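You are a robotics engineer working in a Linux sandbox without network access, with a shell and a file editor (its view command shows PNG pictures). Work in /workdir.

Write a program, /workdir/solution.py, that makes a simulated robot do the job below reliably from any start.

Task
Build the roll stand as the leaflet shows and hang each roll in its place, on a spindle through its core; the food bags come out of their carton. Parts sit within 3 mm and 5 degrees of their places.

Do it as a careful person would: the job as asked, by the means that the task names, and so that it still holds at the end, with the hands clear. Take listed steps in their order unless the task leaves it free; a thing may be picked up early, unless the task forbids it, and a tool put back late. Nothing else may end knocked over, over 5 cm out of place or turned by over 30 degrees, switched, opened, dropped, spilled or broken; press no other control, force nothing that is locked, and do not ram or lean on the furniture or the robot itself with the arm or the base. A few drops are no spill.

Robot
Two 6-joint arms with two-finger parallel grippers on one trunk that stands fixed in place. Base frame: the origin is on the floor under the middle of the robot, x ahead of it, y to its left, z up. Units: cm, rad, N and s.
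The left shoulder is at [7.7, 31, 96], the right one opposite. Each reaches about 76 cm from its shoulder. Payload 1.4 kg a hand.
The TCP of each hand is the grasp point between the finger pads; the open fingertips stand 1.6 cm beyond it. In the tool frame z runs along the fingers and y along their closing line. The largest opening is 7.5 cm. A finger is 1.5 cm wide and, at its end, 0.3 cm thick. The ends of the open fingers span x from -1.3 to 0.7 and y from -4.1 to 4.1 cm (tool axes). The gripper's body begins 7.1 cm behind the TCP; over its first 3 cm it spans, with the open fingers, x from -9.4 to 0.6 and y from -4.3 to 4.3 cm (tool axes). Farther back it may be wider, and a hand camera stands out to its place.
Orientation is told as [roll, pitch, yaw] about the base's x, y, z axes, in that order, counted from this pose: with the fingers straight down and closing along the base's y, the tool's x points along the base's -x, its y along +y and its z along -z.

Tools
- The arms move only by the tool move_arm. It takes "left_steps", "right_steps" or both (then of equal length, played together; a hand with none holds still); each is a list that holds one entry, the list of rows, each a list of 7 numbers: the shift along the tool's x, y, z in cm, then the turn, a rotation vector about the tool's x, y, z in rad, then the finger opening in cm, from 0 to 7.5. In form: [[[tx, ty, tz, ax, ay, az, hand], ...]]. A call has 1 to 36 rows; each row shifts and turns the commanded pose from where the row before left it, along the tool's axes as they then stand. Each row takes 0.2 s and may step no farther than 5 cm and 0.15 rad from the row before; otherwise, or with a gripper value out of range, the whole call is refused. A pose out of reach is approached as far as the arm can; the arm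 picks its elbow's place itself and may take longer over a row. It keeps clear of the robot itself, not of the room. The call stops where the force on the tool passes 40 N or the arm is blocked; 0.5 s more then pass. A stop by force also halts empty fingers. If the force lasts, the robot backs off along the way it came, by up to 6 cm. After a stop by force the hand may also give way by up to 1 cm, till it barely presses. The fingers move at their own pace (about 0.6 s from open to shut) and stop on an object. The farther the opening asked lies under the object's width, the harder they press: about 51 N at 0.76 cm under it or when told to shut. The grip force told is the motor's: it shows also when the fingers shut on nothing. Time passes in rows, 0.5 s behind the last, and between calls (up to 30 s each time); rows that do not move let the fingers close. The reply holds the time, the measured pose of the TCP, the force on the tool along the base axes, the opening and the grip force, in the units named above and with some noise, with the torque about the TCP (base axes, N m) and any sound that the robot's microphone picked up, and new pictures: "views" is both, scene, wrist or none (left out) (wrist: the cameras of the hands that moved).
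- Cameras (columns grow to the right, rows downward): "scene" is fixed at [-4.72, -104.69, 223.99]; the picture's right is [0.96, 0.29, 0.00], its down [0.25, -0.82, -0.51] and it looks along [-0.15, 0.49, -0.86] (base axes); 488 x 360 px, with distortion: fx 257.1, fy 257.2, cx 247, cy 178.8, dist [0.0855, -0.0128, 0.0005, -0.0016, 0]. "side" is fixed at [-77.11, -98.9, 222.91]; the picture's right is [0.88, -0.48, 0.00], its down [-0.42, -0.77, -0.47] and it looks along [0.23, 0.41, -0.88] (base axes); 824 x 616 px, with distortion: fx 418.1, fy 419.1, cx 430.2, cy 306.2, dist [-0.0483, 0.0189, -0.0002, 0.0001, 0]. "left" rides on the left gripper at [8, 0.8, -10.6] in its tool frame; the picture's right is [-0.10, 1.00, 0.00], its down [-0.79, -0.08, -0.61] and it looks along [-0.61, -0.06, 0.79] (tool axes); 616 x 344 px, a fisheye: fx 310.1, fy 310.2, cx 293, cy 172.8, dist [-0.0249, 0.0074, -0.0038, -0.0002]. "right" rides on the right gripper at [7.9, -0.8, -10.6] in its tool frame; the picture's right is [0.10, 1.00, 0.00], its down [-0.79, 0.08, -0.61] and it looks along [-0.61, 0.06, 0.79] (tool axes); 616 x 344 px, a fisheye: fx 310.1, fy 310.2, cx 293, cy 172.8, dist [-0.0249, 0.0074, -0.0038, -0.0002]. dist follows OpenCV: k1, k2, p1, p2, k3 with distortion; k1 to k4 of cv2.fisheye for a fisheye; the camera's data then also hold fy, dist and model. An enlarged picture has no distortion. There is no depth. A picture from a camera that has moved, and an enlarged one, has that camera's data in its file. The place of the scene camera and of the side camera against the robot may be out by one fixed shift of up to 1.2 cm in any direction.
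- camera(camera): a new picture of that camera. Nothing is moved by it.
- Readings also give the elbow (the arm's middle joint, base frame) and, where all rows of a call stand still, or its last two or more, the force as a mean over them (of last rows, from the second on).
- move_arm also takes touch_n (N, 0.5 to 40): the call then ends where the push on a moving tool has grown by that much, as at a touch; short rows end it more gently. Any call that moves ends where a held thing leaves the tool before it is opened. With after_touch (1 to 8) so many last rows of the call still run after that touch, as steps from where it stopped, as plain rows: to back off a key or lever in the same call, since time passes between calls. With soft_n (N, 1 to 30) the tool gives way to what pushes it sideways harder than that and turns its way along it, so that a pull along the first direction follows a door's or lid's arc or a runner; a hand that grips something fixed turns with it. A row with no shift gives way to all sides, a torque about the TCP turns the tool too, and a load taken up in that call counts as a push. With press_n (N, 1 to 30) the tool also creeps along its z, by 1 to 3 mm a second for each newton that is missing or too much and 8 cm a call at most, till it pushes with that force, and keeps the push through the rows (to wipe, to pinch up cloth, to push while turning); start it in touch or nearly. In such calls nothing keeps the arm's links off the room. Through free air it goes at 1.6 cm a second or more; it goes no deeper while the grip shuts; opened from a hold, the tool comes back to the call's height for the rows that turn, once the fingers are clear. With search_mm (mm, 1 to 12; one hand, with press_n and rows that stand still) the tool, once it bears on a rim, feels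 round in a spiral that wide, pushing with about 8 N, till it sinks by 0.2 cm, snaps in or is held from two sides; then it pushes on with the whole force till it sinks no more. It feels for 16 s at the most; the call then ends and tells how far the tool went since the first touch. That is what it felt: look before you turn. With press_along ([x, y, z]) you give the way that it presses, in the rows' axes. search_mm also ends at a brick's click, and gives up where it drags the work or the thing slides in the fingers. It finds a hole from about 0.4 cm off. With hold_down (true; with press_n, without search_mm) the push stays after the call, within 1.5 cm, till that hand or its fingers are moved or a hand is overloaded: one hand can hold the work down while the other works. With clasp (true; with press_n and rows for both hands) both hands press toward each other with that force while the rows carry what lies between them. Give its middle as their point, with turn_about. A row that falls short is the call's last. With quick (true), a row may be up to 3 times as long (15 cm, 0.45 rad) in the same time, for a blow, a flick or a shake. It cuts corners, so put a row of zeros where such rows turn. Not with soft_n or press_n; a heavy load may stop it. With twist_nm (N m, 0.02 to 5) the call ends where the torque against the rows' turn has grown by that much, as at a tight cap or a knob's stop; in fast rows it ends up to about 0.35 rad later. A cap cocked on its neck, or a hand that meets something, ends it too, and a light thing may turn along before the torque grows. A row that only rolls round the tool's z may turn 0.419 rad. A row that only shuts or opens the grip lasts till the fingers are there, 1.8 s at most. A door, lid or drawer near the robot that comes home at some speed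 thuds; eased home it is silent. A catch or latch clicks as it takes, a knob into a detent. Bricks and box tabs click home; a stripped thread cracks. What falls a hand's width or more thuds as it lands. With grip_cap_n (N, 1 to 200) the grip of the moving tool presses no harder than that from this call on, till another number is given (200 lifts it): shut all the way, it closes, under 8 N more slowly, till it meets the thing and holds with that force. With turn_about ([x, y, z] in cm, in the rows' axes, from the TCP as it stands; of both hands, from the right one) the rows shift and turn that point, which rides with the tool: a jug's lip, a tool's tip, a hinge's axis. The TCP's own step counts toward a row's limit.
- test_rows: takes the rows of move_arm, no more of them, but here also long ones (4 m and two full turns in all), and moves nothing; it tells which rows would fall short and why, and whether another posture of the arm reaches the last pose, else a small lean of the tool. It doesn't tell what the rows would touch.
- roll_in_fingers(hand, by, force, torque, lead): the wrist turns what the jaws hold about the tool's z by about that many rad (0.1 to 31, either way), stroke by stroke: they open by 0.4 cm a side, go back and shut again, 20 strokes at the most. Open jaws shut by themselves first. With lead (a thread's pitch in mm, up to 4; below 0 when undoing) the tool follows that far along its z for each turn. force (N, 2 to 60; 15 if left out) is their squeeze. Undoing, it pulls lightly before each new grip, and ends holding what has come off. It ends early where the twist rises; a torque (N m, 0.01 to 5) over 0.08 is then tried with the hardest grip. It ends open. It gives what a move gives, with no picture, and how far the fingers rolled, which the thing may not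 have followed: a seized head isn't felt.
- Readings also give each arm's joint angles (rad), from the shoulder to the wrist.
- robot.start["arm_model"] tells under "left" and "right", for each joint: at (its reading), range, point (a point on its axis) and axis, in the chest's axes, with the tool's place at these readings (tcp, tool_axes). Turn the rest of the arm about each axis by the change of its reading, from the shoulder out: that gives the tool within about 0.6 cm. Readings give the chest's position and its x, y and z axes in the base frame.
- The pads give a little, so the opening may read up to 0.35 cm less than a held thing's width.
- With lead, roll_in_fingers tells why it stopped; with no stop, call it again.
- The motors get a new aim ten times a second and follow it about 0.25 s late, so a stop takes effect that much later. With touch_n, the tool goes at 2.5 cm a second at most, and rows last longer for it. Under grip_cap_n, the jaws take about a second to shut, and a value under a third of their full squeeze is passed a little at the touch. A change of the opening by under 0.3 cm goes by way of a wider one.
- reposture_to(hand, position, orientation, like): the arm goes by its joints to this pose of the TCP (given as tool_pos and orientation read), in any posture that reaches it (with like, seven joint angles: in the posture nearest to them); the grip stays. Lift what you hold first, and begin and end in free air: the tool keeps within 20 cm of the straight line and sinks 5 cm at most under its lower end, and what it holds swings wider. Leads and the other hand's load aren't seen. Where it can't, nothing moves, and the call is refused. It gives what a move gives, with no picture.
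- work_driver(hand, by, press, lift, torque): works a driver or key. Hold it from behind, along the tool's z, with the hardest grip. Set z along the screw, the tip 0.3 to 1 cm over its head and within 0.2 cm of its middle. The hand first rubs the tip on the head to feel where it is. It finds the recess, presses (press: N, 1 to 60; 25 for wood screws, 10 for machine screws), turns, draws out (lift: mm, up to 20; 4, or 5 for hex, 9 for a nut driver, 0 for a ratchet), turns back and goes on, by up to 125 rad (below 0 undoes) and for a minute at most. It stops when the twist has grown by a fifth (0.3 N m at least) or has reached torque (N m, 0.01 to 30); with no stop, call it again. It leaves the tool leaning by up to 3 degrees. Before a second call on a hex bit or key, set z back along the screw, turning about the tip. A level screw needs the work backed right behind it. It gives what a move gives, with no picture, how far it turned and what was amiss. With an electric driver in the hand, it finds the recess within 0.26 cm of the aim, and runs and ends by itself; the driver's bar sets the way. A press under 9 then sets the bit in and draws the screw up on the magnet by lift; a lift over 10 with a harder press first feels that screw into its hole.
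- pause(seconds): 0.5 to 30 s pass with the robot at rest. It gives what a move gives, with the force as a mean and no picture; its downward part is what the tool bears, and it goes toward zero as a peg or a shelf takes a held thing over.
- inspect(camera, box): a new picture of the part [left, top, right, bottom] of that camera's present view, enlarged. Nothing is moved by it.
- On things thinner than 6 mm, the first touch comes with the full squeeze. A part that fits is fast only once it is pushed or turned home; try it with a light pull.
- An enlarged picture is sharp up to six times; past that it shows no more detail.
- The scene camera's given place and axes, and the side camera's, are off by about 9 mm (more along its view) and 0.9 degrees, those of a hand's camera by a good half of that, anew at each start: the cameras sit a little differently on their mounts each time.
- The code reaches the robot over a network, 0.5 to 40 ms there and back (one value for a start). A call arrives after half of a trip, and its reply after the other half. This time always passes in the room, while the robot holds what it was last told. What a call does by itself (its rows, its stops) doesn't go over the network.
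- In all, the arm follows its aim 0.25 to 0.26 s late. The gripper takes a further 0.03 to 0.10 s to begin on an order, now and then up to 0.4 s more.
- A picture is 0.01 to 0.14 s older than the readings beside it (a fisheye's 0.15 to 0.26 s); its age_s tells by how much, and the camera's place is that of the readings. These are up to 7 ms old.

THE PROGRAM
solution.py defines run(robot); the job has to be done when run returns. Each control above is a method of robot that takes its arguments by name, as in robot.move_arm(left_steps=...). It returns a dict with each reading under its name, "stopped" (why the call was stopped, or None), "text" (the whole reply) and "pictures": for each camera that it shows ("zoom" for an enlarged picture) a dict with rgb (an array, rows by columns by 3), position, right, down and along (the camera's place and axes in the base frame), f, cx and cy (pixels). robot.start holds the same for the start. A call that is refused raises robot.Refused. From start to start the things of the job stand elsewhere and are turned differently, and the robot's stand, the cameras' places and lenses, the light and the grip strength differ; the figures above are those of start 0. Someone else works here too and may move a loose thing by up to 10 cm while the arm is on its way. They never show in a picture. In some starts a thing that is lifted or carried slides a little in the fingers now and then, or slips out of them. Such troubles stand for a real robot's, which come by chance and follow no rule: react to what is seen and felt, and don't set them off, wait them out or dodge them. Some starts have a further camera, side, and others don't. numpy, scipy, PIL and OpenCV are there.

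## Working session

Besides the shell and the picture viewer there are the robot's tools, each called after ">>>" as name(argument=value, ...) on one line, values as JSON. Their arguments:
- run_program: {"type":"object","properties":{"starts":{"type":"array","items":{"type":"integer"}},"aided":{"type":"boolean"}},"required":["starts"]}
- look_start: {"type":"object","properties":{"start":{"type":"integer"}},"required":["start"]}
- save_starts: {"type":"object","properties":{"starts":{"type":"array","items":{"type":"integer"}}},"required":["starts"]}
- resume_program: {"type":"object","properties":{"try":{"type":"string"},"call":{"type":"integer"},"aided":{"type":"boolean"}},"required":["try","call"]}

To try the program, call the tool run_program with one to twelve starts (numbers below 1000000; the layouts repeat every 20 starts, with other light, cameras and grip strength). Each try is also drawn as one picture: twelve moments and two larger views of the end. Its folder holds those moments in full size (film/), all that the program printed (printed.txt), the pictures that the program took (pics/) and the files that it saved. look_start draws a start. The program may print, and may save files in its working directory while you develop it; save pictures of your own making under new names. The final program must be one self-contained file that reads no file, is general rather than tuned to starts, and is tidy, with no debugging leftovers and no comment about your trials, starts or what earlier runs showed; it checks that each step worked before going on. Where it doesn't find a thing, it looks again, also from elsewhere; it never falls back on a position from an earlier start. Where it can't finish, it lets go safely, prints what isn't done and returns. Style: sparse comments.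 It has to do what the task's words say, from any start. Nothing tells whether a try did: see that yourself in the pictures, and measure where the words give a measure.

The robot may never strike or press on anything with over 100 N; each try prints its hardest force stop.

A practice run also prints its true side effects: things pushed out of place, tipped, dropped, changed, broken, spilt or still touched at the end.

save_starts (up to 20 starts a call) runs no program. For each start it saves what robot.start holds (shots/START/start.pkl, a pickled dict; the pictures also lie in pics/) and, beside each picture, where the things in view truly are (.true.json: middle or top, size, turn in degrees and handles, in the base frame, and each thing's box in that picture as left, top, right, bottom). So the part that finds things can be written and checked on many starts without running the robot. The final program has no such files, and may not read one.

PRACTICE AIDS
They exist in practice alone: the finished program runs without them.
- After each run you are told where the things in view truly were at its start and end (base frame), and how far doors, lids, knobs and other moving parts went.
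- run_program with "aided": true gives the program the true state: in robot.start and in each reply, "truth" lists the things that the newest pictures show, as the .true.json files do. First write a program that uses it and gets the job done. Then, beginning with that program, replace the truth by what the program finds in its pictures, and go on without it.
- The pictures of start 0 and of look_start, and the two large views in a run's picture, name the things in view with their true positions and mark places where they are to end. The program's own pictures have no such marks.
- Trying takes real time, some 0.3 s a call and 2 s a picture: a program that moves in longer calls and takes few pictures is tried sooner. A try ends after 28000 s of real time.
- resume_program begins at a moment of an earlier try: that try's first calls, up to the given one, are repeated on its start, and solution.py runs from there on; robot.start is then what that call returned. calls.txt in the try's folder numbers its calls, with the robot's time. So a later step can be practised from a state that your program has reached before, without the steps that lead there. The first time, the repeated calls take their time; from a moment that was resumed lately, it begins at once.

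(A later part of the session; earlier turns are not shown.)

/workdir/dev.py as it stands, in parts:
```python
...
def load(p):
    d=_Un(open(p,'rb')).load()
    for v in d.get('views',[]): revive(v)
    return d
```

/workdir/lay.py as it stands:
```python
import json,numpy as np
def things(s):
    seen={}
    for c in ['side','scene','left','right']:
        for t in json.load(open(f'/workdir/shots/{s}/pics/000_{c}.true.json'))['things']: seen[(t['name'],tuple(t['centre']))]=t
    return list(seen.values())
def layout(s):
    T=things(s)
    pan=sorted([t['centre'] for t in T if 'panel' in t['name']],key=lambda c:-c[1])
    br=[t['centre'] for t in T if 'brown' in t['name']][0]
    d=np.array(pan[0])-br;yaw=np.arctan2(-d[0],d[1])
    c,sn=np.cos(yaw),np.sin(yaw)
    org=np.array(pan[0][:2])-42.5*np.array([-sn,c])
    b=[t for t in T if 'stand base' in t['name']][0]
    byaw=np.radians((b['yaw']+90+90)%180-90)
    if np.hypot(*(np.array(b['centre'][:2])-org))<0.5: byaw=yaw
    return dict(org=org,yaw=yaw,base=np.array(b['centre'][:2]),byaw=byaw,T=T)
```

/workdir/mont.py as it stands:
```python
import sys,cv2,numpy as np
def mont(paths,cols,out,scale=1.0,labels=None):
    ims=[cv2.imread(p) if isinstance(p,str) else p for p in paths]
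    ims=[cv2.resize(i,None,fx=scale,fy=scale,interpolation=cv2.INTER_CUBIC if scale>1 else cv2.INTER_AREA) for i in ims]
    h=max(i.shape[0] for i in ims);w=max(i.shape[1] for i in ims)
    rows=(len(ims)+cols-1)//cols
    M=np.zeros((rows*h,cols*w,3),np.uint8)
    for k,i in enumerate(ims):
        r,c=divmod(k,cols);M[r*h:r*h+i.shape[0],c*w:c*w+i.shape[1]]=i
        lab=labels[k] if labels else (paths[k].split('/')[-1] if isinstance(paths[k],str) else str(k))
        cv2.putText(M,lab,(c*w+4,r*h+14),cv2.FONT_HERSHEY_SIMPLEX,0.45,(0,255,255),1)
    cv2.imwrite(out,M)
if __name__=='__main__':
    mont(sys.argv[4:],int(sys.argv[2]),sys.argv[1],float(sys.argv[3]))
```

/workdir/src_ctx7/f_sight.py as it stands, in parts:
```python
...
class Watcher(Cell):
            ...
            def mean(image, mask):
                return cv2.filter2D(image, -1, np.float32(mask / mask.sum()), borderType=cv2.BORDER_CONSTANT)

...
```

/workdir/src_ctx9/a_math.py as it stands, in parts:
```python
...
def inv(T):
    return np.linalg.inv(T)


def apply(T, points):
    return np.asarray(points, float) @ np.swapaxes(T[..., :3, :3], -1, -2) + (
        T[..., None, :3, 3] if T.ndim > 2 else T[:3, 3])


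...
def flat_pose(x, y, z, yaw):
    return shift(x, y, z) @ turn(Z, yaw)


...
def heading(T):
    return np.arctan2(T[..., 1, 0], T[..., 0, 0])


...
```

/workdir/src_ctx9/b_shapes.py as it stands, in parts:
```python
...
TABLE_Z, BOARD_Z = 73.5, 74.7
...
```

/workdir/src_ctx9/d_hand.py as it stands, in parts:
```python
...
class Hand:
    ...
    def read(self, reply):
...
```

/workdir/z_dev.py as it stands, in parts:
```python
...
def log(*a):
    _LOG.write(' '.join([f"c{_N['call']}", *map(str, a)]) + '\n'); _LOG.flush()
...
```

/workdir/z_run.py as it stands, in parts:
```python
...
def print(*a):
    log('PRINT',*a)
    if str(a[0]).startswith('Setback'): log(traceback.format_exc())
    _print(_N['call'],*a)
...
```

```bash
cd /workdir && cat > ends.py <<'E'
from dev import *
import glob,sys
A=[]
for r in sorted(glob.glob(sys.argv[1])):
    fs=sorted(glob.glob(r+'/step*.pkl'))
    if not fs or 'is built' not in open(r+'/printed.txt').read(): print(r,'-');continue
    try: d=load(fs[-1])
    except Exception as e: print(r,'err');continue
    c=d['cell'];T=d['truth'].get('end') or d['truth'].get('now')
    if not T: continue
    pan=[t for t in T if 'panel' in t['name']];b=[t for t in T if 'stand base' in t['name']]
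    if not b: continue
    b=b[0];sp=sorted([t for t in T if 'spindle' in t['name']],key=lambda t:-t['centre'][2]);rl=sorted([t for t in T if 'rail' in t['name']],key=lambda t:-t['centre'][2])
    yaw=np.radians(b['yaw']);h=heading(c.base.pose);yaw=h+(yaw-h+np.pi/4)%(np.pi/2)-np.pi/4
    if len(rl)==2: dd=np.array(rl[0]['centre'])-rl[1]['centre'];yaw=0.5*(yaw+np.arctan2(dd[1],dd[0]))
    B=inv(flat_pose(*b['centre'][:2],BOARD_Z,yaw));s=''
    for be in c.berths:
        if not be.parts: continue
        for p in be.parts:
            e=(inv(c.base.pose)@p.pose)[:3,3]
            t=[apply(B,t['centre']) for t in T if (p.name in t['name'] and 'carton' not in t['name'])]
            t=[v for v in t if np.linalg.norm(v-e)<2]
            if t: s+=f" {p.name[:2]} {t[0][1]:5.2f}/{e[1]:5.2f}";A.append((p.name=='spindle',t[0][1],e[1]))
    s+=' pan '+' '.join(f"{apply(B,t['centre'])[0]:.2f}" for t in pan)+' rail '+' '.join(f"{apply(B,t['centre'])[1]:.2f}" for t in rl)
    print(r[5:],s)
A=np.array(A)
for k in (0,1):
    a=A[A[:,0]==k];print(['roll','spindle'][k],len(a),'true rms',a[:,1].std().round(3),'mean',a[:,1].mean().round(3),'est rms',a[:,2].std().round(3),'err rms',(a[:,1]-a[:,2]).std().round(3),'err mean',(a[:,1]-a[:,2]).mean().round(3),'max',abs(a[:,1]).max().round(2))
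E
python3 ends.py 'runs/02[45]_start*'
```

```text
024_start11  si  0.08/-0.04 sp  0.08/ 0.03 br  0.09/-0.04 sp  0.19/ 0.13 bl  0.11/ 0.06 sp -0.09/-0.06 wh  0.11/ 0.08 sp  0.22/ 0.10 pan -0.18 -0.02 rail 0.01 -0.02
runs/024_start15 -
024_start16  si -0.10/-0.08 sp  0.20/ 0.09 br  0.00/-0.06 sp  0.20/ 0.07 bl  0.00/-0.03 sp  0.00/-0.02 wh  0.00/-0.11 sp  0.10/ 0.07 pan 0.00 -0.10 rail 0.00 0.00
024_start19  si -0.10/-0.18 sp  0.10/-0.00 br  0.10/ 0.04 sp  0.00/-0.02 bl  0.10/ 0.04 sp  0.20/ 0.07 wh -0.10/-0.13 sp -0.10/-0.11 pan 0.00 0.00 rail 0.00 -0.00
024_start2  si -0.06/-0.10 sp  0.14/ 0.06 br  0.06/ 0.06 sp -0.04/ 0.03 bl  0.06/ 0.16 sp -0.04/ 0.10 wh -0.13/-0.08 sp -0.04/-0.14 pan -0.09 -0.11 rail 0.04 -0.02
024_start5  si  0.11/ 0.03 sp  0.10/ 0.04 br  0.20/ 0.18 sp  0.00/-0.06 bl -0.00/-0.10 sp  0.10/ 0.06 wh -0.00/-0.04 sp  0.10/ 0.03 pan -0.10 -0.10 rail 0.03 0.06
024_start8  si  0.18/ 0.05 sp -0.01/-0.05 br -0.01/ 0.03 sp  0.20/ 0.16 bl  0.01/-0.07 sp  0.11/ 0.07 wh  0.11/ 0.03 sp  0.21/ 0.06 pan 0.02 -0.02 rail 0.01 -0.01
024_start9  si  0.27/ 0.17 sp  0.17/-0.01 br -0.01/-0.11 sp -0.01/-0.14 bl  0.01/-0.08 sp  0.21/ 0.18 wh  0.23/ 0.22 sp  0.13/ 0.14 pan -0.05 0.15 rail 0.05 -0.05
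runs/025_start15 -
025_start21  si -0.04/-0.02 sp  0.06/ 0.10 br -0.04/-0.12 sp  0.05/ 0.12 bl  0.15/ 0.09 sp  0.26/ 0.10 wh -0.15/-0.14 sp -0.05/ 0.02 pan -0.11 -0.09 rail -0.04 -0.05
025_start24  si -0.04/-0.06 sp  0.06/ 0.02 br  0.09/ 0.10 sp -0.01/-0.01 bl  0.02/ 0.03 sp  0.01/ 0.09 wh  0.03/ 0.04 sp  0.04/ 0.04 pan -0.05 -0.05 rail 0.02 -0.11
runs/025_start27 -
025_start32  si  0.09/ 0.04 sp -0.11/-0.07 br  0.10/ 0.05 sp -0.10/ 0.07 bl  0.01/ 0.03 sp -0.30/-0.03 wh  0.11/ 0.11 sp  0.02/-0.04 pan 0.02 0.08 rail 0.02 -0.01
025_start35  si  0.00/-0.02 sp -0.10/-0.03 br  0.01/ 0.03 sp  0.01/-0.01 bl  0.12/ 0.07 sp  0.11/ 0.14 wh -0.09/-0.10 sp  0.00/ 0.19 pan -0.00 -0.01 rail 0.02 -0.03
025_start37  si  0.00/-0.11 sp  0.00/-0.00 br  0.10/-0.02 sp  0.10/ 0.09 bl -0.00/-0.07 sp -0.00/ 0.01 wh  0.20/ 0.05 sp  0.20/ 0.15 pan 0.00 0.00 rail 0.00 -0.00
025_start38  si  0.23/ 0.06 sp  0.04/-0.01 br  0.14/ 0.05 sp  0.04/ 0.03 bl  0.16/ 0.02 sp  0.26/ 0.04 wh  0.36/ 0.16 sp  0.16/ 0.06 pan 0.01 0.09 rail 0.13 0.07
025_start43  si -0.03/-0.14 sp  0.07/-0.00 br  0.18/ 0.02 sp  0.29/ 0.12 bl  0.32/ 0.20 sp  0.02/ 0.05 wh  0.14/ 0.04 sp  0.14/ 0.06 pan -0.05 -0.04 rail 0.11 -0.01
025_start46  si  0.08/-0.02 sp  0.08/ 0.02 br -0.01/-0.06 sp -0.01/-0.03 bl  0.11/-0.02 sp  0.21/ 0.10 wh  0.12/ 0.06 sp -0.08/ 0.11 pan -0.08 -0.02 rail 0.07 0.02
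runs/025_start53 -
025_start60  si  0.08/ 0.03 sp -0.22/-0.17 br -0.11/-0.13 sp -0.01/-0.09 bl  0.11/ 0.06 sp  0.21/ 0.21 wh  0.12/-0.18 sp  0.22/ 0.16 pan -0.08 -0.02 rail 0.08 0.03
roll 64 true rms 0.105 mean 0.062 est rms 0.093 err rms 0.065 err mean 0.062 max 0.36
spindle 64 true rms 0.118 mean 0.064 est rms 0.081 err rms 0.091 err mean 0.025 max 0.3
```

```bash
cd /workdir && for r in 025_start32 025_start21 025_start38 025_start43; do echo $r; grep -A7 "audit .* roll" runs/$r/log.txt | grep "audit\|\*spindle\|\*silver\|\*blue\|\*brown\|\*white" | sed -E 's/\(([-0-9.]+),[^)]*\) sd \(([-0-9.]+),[^)]*\)/\1 sd \2/' | cut -c1-70 | tr -s ' ' | awk '/audit/{printf "\n%s %s",$1,$3;next}{$1="";printf " |%s",$0}'; echo; done
```

```text
025_start32

c200 silver | *spindle -0.02 sd 0.07 16:0.97 6:0.93
c249 brown | *spindle 0.09 sd 0.06 22:0.88 13:0.97
c307 blue | *spindle -0.02 sd 0.06 20:0.95 12:0.92
c392 white | *spindle 0.01 sd 0.07 19:0.87 11:0.78
c411 white | *white -0.1 sd 0.12 59:0.97 13:0.85
c412 blue | *blue 0 sd 0.1 63:0.87 12:0.92
c417 brown | *brown -0.01 sd 0.02 145:0.86 59:0.86
c418 silver | *silver 0.09 sd 0.06 115:0.69 27:0.76
025_start21

c212 silver | *spindle 0 sd 0.05 20:1.00 12:1.00
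c280 brown | *spindle 0.11 sd 0.06 18:0.89 9:0.89
c347 blue | *spindle 0.05 sd 0.07 16:0.88 7:0.86
c445 white | *spindle 0 sd 0.06 29:0.80 17:0.85
c464 white | *white 0.17 sd 0.15 75:0.97 22:0.91
c465 blue | *blue 0 sd 0.15 70:0.83 18:0.83
c466 brown | *brown 0.01 sd 0.13 79:0.75 23:0.86
c467 silver | *silver 0.23 sd 0.21 47:0.93 13:0.73
025_start38

c223 silver | *spindle 0.01 sd 0.05 17:1.00 10:1.00
c272 brown | *spindle 0.01 sd 0.06 20:0.95 11:1.00
c325 blue | *spindle 0.02 sd 0.05 20:0.84 10:0.90
c423 white | *spindle 0.22 sd 0.08 19:0.72 10:0.53
c424 white | *white 0 sd 0.05 111:0.97 38:0.92 | *spindle 0.15 sd 0.06 21:0.92 11:0.89
c425 blue | *blue 0.01 sd 0.04 100:0.91 26:1.00 | *spindle -0.01 sd 0.1 12:0.83 6:0.67
c426 brown | *brown 0.02 sd 0.04 119:0.89 42:0.94 | *spindle -0.15 sd 0.11 13:0.85 4:0.50
c427 silver | *silver 0.14 sd 0.09 94:0.71 16:0.74 | *spindle -0.02 sd 0.1 9:1.00 4:1.00
025_start43

c203 silver | *spindle 0.06 sd 0.07 20:0.53 12:0.46
c210 audit
c248 silver | *spindle 0.03 sd 0.06 16:0.94 6:1.00
c299 brown | *spindle 0.01 sd 0.06 21:0.76 11:0.73
c350 blue | *spindle 0.02 sd 0.05 21:0.95 13:1.00
c435 white | *spindle -0.08 sd 0.07 29:0.74 13:0.63
c471 white | *white 0.04 sd 0.14 47:0.96 19:0.89
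c472 blue | *blue 0.03 sd 0.16 46:0.83 14:0.93
c475 brown | *brown 0.08 sd 0.04 38:0.89 16:0.94
c478 silver | *silver -0.02 sd 0.07 47:0.54 14:0.59
```

```bash
cd /workdir && python3 - <<'E'
import glob,re,numpy as np
A=[]
for f in sorted(glob.glob('runs/02[45]_start*/log.txt')):
    L=open(f).read().split('\n')
    for i,l in enumerate(L):
        m=re.search(r'RELEASE (silver|brown|blue|white) \(([-\d.]+),([-\d.]+),([-\d.]+)\|([-\d.]+),([-\d.]+),([-\d.]+)\) F (.*)',l)
        if not m: continue
        n=m[1]
        au=[k for k in range(i,min(i+25,len(L))) if f'audit {n}' in L[k]]
        if not au: continue
        sh=[re.search(r'[~*]'+n+r' \(([-\d.]+),.* sd \(([-\d.]+)',x) for x in L[au[0]:au[0]+12]];sh=[s for s in sh if s]
        if not sh: continue
        sg=np.sign(float(m[7]))
        A.append((float(m[3]),sg*float(sh[0][1]),float(sh[0][2]),float(m[8].split(',')[1])))
A=np.array(A);print(len(A),'release y rms',A[:,0].std(),A[:,0].mean(),'shift after rms',A[:,1].std(),A[:,1].mean(),'sd',np.median(A[:,2]),'corr',np.corrcoef(A.T)[1]);print(np.sort(A[:,0]).round(2));print(np.sort(A[:,1]).round(2))
E
grep -B12 -A22 "RELEASE blue" runs/025_start43/log.txt | cut -c1-170 | head -40; sed -n 1,95p src/c_vision.py
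```

```text
75 release y rms 0.07666191289609782 0.000533333333333333 shift after rms 0.1064998695878179 0.02866666666666667 sd 0.05 corr [-0.30481073  1.          0.31433694  0.08102804]
[-0.2  -0.16 -0.15 -0.14 -0.12 -0.11 -0.1  -0.1  -0.09 -0.09 -0.08 -0.07
 -0.07 -0.06 -0.06 -0.05 -0.05 -0.05 -0.05 -0.04 -0.04 -0.04 -0.04 -0.04
 -0.03 -0.02 -0.02 -0.01 -0.01 -0.01 -0.01 -0.01 -0.01 -0.01  0.    0.
  0.    0.    0.    0.    0.01  0.01  0.01  0.01  0.02  0.02  0.02  0.03
  0.03  0.03  0.03  0.03  0.03  0.03  0.03  0.03  0.03  0.04  0.04  0.05
  0.05  0.06  0.07  0.07  0.07  0.09  0.11  0.12  0.12  0.12  0.13  0.13
  0.13  0.15  0.23]
[-0.19 -0.18 -0.17 -0.14 -0.14 -0.13 -0.11 -0.09 -0.09 -0.08 -0.08 -0.07
 -0.07 -0.06 -0.06 -0.06 -0.05 -0.05 -0.05 -0.05 -0.04 -0.04 -0.03 -0.02
 -0.02 -0.01 -0.01  0.    0.    0.    0.01  0.01  0.01  0.01  0.02  0.02
  0.02  0.02  0.03  0.03  0.04  0.04  0.04  0.05  0.05  0.05  0.05  0.06
  0.07  0.07  0.07  0.07  0.08  0.08  0.08  0.09  0.09  0.1   0.1   0.11
  0.11  0.11  0.12  0.12  0.12  0.13  0.14  0.14  0.15  0.18  0.19  0.22
  0.24  0.29  0.41]
c343     *right (0.06,-0.05,0.03|0.1,0,0.1) sd (0.03,0.05,0.03|0.1,0.1,0.1) 
c343     *left (0.02,0.03,-0.05|0,0,0) sd (0.05,0.03,0.04|0.1,0.1,0.1) 
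c343     *spindle (-0.12,0.1,-0.05|0,0.1,0.1) sd (0.1,0.08,0.18|0,0.8,0.4) 22:0.95 10:1.00
c343     *base (0.03,-0.02,0|-0.1,0,0.2) sd (0.05,0.03,0.03|0.1,0.1,0.1) 695:0.81 182:0.71
c343     *blue (-0.11,0.01,0.07|0,0.2,-0.1) sd (0.04,0.02,0.03|0,0.2,0.1) 111:0.89 56:0.83
c343     =SEEN blue (-2.6,0.2,8.7) tilt 6 h 4.0 err (-0.1,-0.1,0|0.4)
c343     =SEEN spindle (-2.9,0,8.3) tilt 45 h 1.7 err (0,0,0|0.6)
c343     =SEEN base (0,0,1.4) tilt 0 h 2.8 err (0,0,0.1|0.5)
c343 settle right (49.1,-1.7,83.3|-174,22,-86) 0.08 2 {'way': '.'}
c346     ->  off (0.02,0.02,-0.05|-0.1,0,0) F -2,0,0 w 3.61
c346 slide right (49.1,-1.7,83|-174,22,-86) {'pace': '0.30', 'free': False}
c347     ->  off (0.19,-0.07,0.21|0.1,-0.1,-0.1) F 7,4,-1 w 3.61
c347 RELEASE blue (-2.6,-0.07,7.96|0,-0.2,89.9) F 7,4,-1
c347 let_go right base 
c348 jaws right 4.60 {'grip_cap_n': 200}
c349     -> w 4.61
c349 slide right (48.8,-1.7,87.6|-174,22,-87) {'touch_n': 22}
c350     ->  off (0.24,0.15,0.1|0.6,-0.7,-0.1) F 2,1,-1 w 4.61
c350 audit blue roll . 
c350 recheck . . 
c351     MOVED blue cling film roll -2.9,0.3,7.6 tilt 11 near 0,-26.1,1.8
c351  fit69 2.0s 554:0.85 457:0.81
c351     *left (-0.01,0.01,-0.01|0,0.1,0) sd (0.04,0.03,0.04|0.1,0.1,0.1) 
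c351     *right (0.04,-0.01,0|0.1,0,0) sd (0.04,0.05,0.04|0.1,0.1,0.1) 
c351     *spindle (0.02,0.02,0.03|0,-0.1,0.2) sd (0.05,0.11,0.17|0,0.7,0.5) 21:0.95 13:1.00
c351     *base (-0.04,0.03,0.02|0.1,0,-0.2) sd (0.05,0.03,0.03|0.1,0.1,0.1) 903:0.81 202:0.72
c351     *blue (0.22,0.13,0.03|0,0.2,1.1) sd (0.06,0.02,0.04|0,0.3,0.2) 120:0.93 23:0.96
c351     =SEEN blue (-2.9,0.3,7.6) tilt 11 h 4.2 err (-0.1,-0.1,0.1|0.4)
c351     =SEEN spindle (-2.9,0,8.3) tilt 45 h 1.7 err (0,0.1,0.1|0.6)
c351     =SEEN base (0,0,1.4) tilt 0 h 2.8 err (0,0,0.1|0.4)
c351 STEP t=836
c351 load white roll 
c351 unpack white . 
c351 move_carton (6.9,-36.5,0|0,0,24) 
c351 TAKE right carton x-3.0 z3.4 l0.2 s0.0


# ---------------------------------------------------------------- seeing

# log(R/G) and log(B/G) of each colour: its middle, the half-length of its streak and its width.
CHROMA = {GREEN: ((-0.28, -0.135), (0.07, 0.04), 0.07), WOOD: ((0.25, -0.53), (0.08, -0.22), 0.065),
          BROWN: ((0.39, -0.46), (0.08, -0.2), 0.075), BLUE: ((-0.27, 0.2), (0.08, -0.04), 0.08),
          GREY: ((0.0, -0.05), (0.01, -0.11), 0.07)}
# How well a colour seen (columns) stands for a colour expected (rows).
AKIN = np.array([[1, 0.02, 0.02, 0.1, 0.2, 0.5], [0.02, 1, 0.6, 0.02, 0.06, 0.3], [0.02, 0.6, 1, 0.02, 0.1, 0.4],
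                 [0.1, 0.02, 0.02, 1, 0.3, 0.2], [0.25, 0.1, 0.1, 0.3, 1, 0.6], [0.2, 0.2, 0.2, 0.2, 0.8, 1],
                 [0.8, 0.6, 0.6, 0.8, 0.8, 0.8], [0.1, 0.8, 1, 0.5, 0.9, 1], [0.1, 0.9, 1, 0.1, 0.6, 1]], np.float32)


def camera_pose(picture):
    T = along(picture["position"])
    T[:3, :3] = Rotation.from_matrix(np.array([picture[k] for k in ("right", "down", "along")]).T).as_matrix()
    return T


def sample(image, uv):
    """The image's values at any array of pixel positions."""
    if image.ndim > 2 and image.shape[2] > 4:
        return np.concatenate([sample(image[..., :4].copy(), uv), sample(image[..., 4:].copy(), uv)], -1)
    flat = np.asarray(uv, np.float32).reshape(-1, 2)
    padded = np.zeros((-(-max(len(flat), 1) // 1024) * 1024, 2), np.float32)
    padded[:len(flat)] = flat
    out = cv2.remap(image, padded.reshape(-1, 1024, 2), None, cv2.INTER_LINEAR, borderMode=cv2.BORDER_REPLICATE)
    return out.reshape(len(padded), -1)[:len(flat)].reshape(uv.shape[:-1] + image.shape[2:])


def chroma_of(rgb):
    return np.log((rgb[..., [0, 2]] + 4) / (rgb[..., 1:2] + 4))


def colour_odds(chroma, blur=0.0, sharpness=1.0):
    odds = []
    for middle, streak, width in CHROMA.values():
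        d, streak = chroma - np.float32(middle), np.float32(streak)
        d = d - np.clip(d @ streak / (streak @ streak), -1, 1)[..., None] * streak
        odds.append((1 + (d ** 2).sum(-1) / (4 * ((width / sharpness) ** 2 + blur))) ** -4)
    return np.stack(odds, -1)


def white_balance(picture):
    """The gains of R, G and B that bring the picture's colours nearest to the known ones."""
    rgb = cv2.blur(picture["rgb"].astype(np.float32), (3, 3))[::8, ::8].reshape(-1, 3)
    chroma = chroma_of(rgb[(rgb.max(1) > 50) & (rgb.max(1) < 250)])
    red, blue = climb(lambda d: np.log(colour_odds(chroma - d[:, None], 0, 1.6).sum(-1) + 0.01).sum(1), [0.4] * 2, 600, 3)
    return np.exp([-1.08 * red, 0, -1.08 * blue]).astype(np.float32)


class View:
    """One picture from a hand's camera, whole or enlarged."""

    def __init__(self, picture, camera, gains):
        self.camera, self.blockers = camera, []
        self.dist = picture["dist"] if picture.get("model") == "fisheye" else None
        self.focal = np.array([picture["f"], picture.get("fy", picture["f"])])
        self.centre = np.array([picture["cx"], picture["cy"]]) - 0.5
        self.rgb = cv2.GaussianBlur(picture["rgb"] * gains, (0, 0), 0.7)
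        self.size = np.array(self.rgb.shape[1::-1])
        odds = colour_odds(chroma_of(self.rgb), (2.0 / (self.rgb[..., 1] + 4)) ** 2)
        odds /= odds.sum(-1, keepdims=True)
        dark = np.clip((38 - self.rgb.max(-1, keepdims=True)) / 24, 0, 1)
        dark = dark * np.maximum(odds[..., GREY:], dark ** 2)
        self.colours = np.concatenate([odds * (1 - dark), dark], -1).astype(np.float32)
        self.akin = self.colours @ AKIN.T

    @property
    def pose(self):
        return self.camera.pose

    def frozen(self, moving):
        """A copy that stays good after the hands have gone on."""
        view = copy.copy(self)
        view.camera = Part("camera", None, self.pose)
        view.blockers = [Part(part.name, part.shape, part.pose) for part in moving]
        return view

    def warp(self, angle):
        a2 = angle ** 2
        return angle * (1 + a2 * (self.dist[0] + a2 * (self.dist[1] + a2 * (self.dist[2] + a2 * self.dist[3]))))

    def pixels(self, p):
        """Where points, given in the camera's axes, show."""
        if self.dist is None:
            return self.centre + self.focal * p[..., :2] / np.maximum(p[..., 2:], 1e-3)
        r = np.maximum(np.hypot(p[..., :1], p[..., 1:2]), 1e-9)
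        return self.centre + self.focal * p[..., :2] * self.warp(np.minimum(np.arctan2(r, p[..., 2:]), 1.4)) / r

    def rays(self, uv):
        m = (uv - self.centre) / self.focal
        if self.dist is None:
            return unit(np.concatenate([m, np.ones_like(m[..., :1])], -1))
```

```bash
cd /workdir && sed -n 1,110p src/a_math.py; cat ed.py; cat dry.sh smoke.py | head -60
```

```text
"""Builds the roll stand and hangs the four rolls, guided by the two hand cameras.

Lengths are in cm. Poses are 4x4 matrices. A part's x runs along its length.
"""
import copy
import itertools

import cv2
import numpy as np
from scipy.linalg import block_diag
from scipy.ndimage import gaussian_filter1d, grey_dilation
from scipy.sparse.csgraph import dijkstra
from scipy.spatial import ConvexHull
from scipy.spatial.distance import cdist
from scipy.spatial.transform import Rotation

X, Y, Z = np.eye(3)
RANDOM = np.random.default_rng(1)
FINGERS_DOWN = np.diag([-1.0, 1.0, -1.0, 1.0])


class Trouble(Exception):
    """A step that did not work out."""


def unit(v):
    return v / np.maximum(np.linalg.norm(v, axis=-1, keepdims=True), 1e-12)


def shift(x=0.0, y=0.0, z=0.0):
    """A translation; arrays give a stack of poses."""
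    xyz = np.stack(np.broadcast_arrays(x, y, z), -1)
    T = np.tile(np.eye(4), xyz.shape[:-1] + (1, 1))
    T[..., :3, 3] = xyz
    return T


def along(v):
    return shift(*np.moveaxis(np.asarray(v, float), -1, 0))


def turn(axis, angle):
    """A rotation about a unit axis; an array of angles gives a stack of poses."""
    angle = np.asarray(angle, float)[..., None, None]
    K = np.zeros((4, 4))
    K[:3, :3] = np.cross(np.eye(3), axis)
    return np.eye(4) + np.sin(angle) * K + (1 - np.cos(angle)) * (K @ K)


def inv(T):
    return np.linalg.inv(T)


def apply(T, points):
    return np.asarray(points, float) @ np.swapaxes(T[..., :3, :3], -1, -2) + (
        T[..., None, :3, 3] if T.ndim > 2 else T[:3, 3])


def nudge(T, d):
    """T shifted by d[:3] and turned by d[3:] about its own origin, in its own axes."""
    d = np.asarray(d, float)
    D = along(d[..., :3])
    D[..., :3, :3] = Rotation.from_rotvec(d[..., 3:].reshape(-1, 3)).as_matrix().reshape(D[..., :3, :3].shape)
    return T @ D


def offset(A, B):
    """The d for which nudge(A, d) is B."""
    D = inv(A) @ B
    spin = Rotation.from_matrix(D[..., :3, :3].reshape(-1, 3, 3)).as_rotvec()
    return np.concatenate([D[..., :3, 3], spin.reshape(D[..., :3, 3].shape)], -1)


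def apart(A, B, lever=15.0):
    """About how far a point at the lever's end goes from one pose to the other."""
    d = offset(A, B)
    return np.linalg.norm(d[..., :3], axis=-1) + lever * np.linalg.norm(d[..., 3:], axis=-1)


def line(*poses, step=1.0):
    """Poses along straight lines through the given ones."""
    legs = [nudge(A, np.linspace(0, 1, int(apart(A, B) / step) + 2)[1:, None] * offset(A, B))
            for A, B in zip(poses, poses[1:])]
    return np.concatenate([poses[0][None]] + legs)


def raised(T, height):
    return shift(z=height) @ T


def flat_pose(x, y, z, yaw):
    return shift(x, y, z) @ turn(Z, yaw)


def pointing(v):
    """The rotation that takes x along v and leaves y level."""
    return turn(Z, np.arctan2(v[1], v[0])) @ turn(Y, -np.arctan2(v[2], np.hypot(v[0], v[1])))


def unspun(T):
    """A pose turned about its x till its y is level."""
    return along(T[:3, 3]) @ pointing(T[:3, 0])


def heading(T):
    return np.arctan2(T[..., 1, 0], T[..., 0, 0])


def wrap(angle):
    return (angle + np.pi) % (2 * np.pi) - np.pi
def sub(f,a,b,n=1):
    p='/workdir/src/'+f.replace('src/','');s=open(p).read();assert s.count(a)>=1,(f,a[:60]);assert n!=1 or s.count(a)==1,(f,a[:60],s.count(a));open(p,'w').write(s.replace(a,b))
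def between(f,a,b,new):
    p='/workdir/src/'+f.replace('src/','');s=open(p).read();i=s.index(a);j=s.index(b,i) if b else len(s);open(p,'w').write(s[:i]+new+s[j:])
#!/bin/bash
a=("$@"); [ $# = 0 ] && a=($(seq 0 19)); n=$(( (${#a[@]}+1)/2 ))
(OMP_NUM_THREADS=1 python3 t_job.py ${a[@]:0:$n} > v/o1.txt 2>&1 & OMP_NUM_THREADS=1 python3 t_job.py ${a[@]:$n} > v/o2.txt 2>&1; wait); cat v/o1.txt v/o2.txt | sed 's/-0.0/0/g; s/l0\./l./g; s/ off0.0//g; s/ off0 / /g'
"""runs solution.py against a robot that always answers with the start's readings, for a few calls"""
import pickle,runpy,os,sys
os.makedirs('/tmp/smoke',exist_ok=True);os.chdir('/tmp/smoke')
class Robot:
    class Refused(Exception): pass
    start=pickle.load(open('/workdir/shots/0/start.pkl','rb'));n=0
    def __getattr__(s,name):
        def f(**k):
            Robot.n+=1
            if Robot.n>7: raise SystemExit('smoke ok')
            r=dict(s.start);r['stopped']=None;r['text']='';r['pictures']={**r['pictures'],'zoom':r['pictures']['left']};return r
        return f
runpy.run_path('/workdir/solution.py')['run'](Robot())
```

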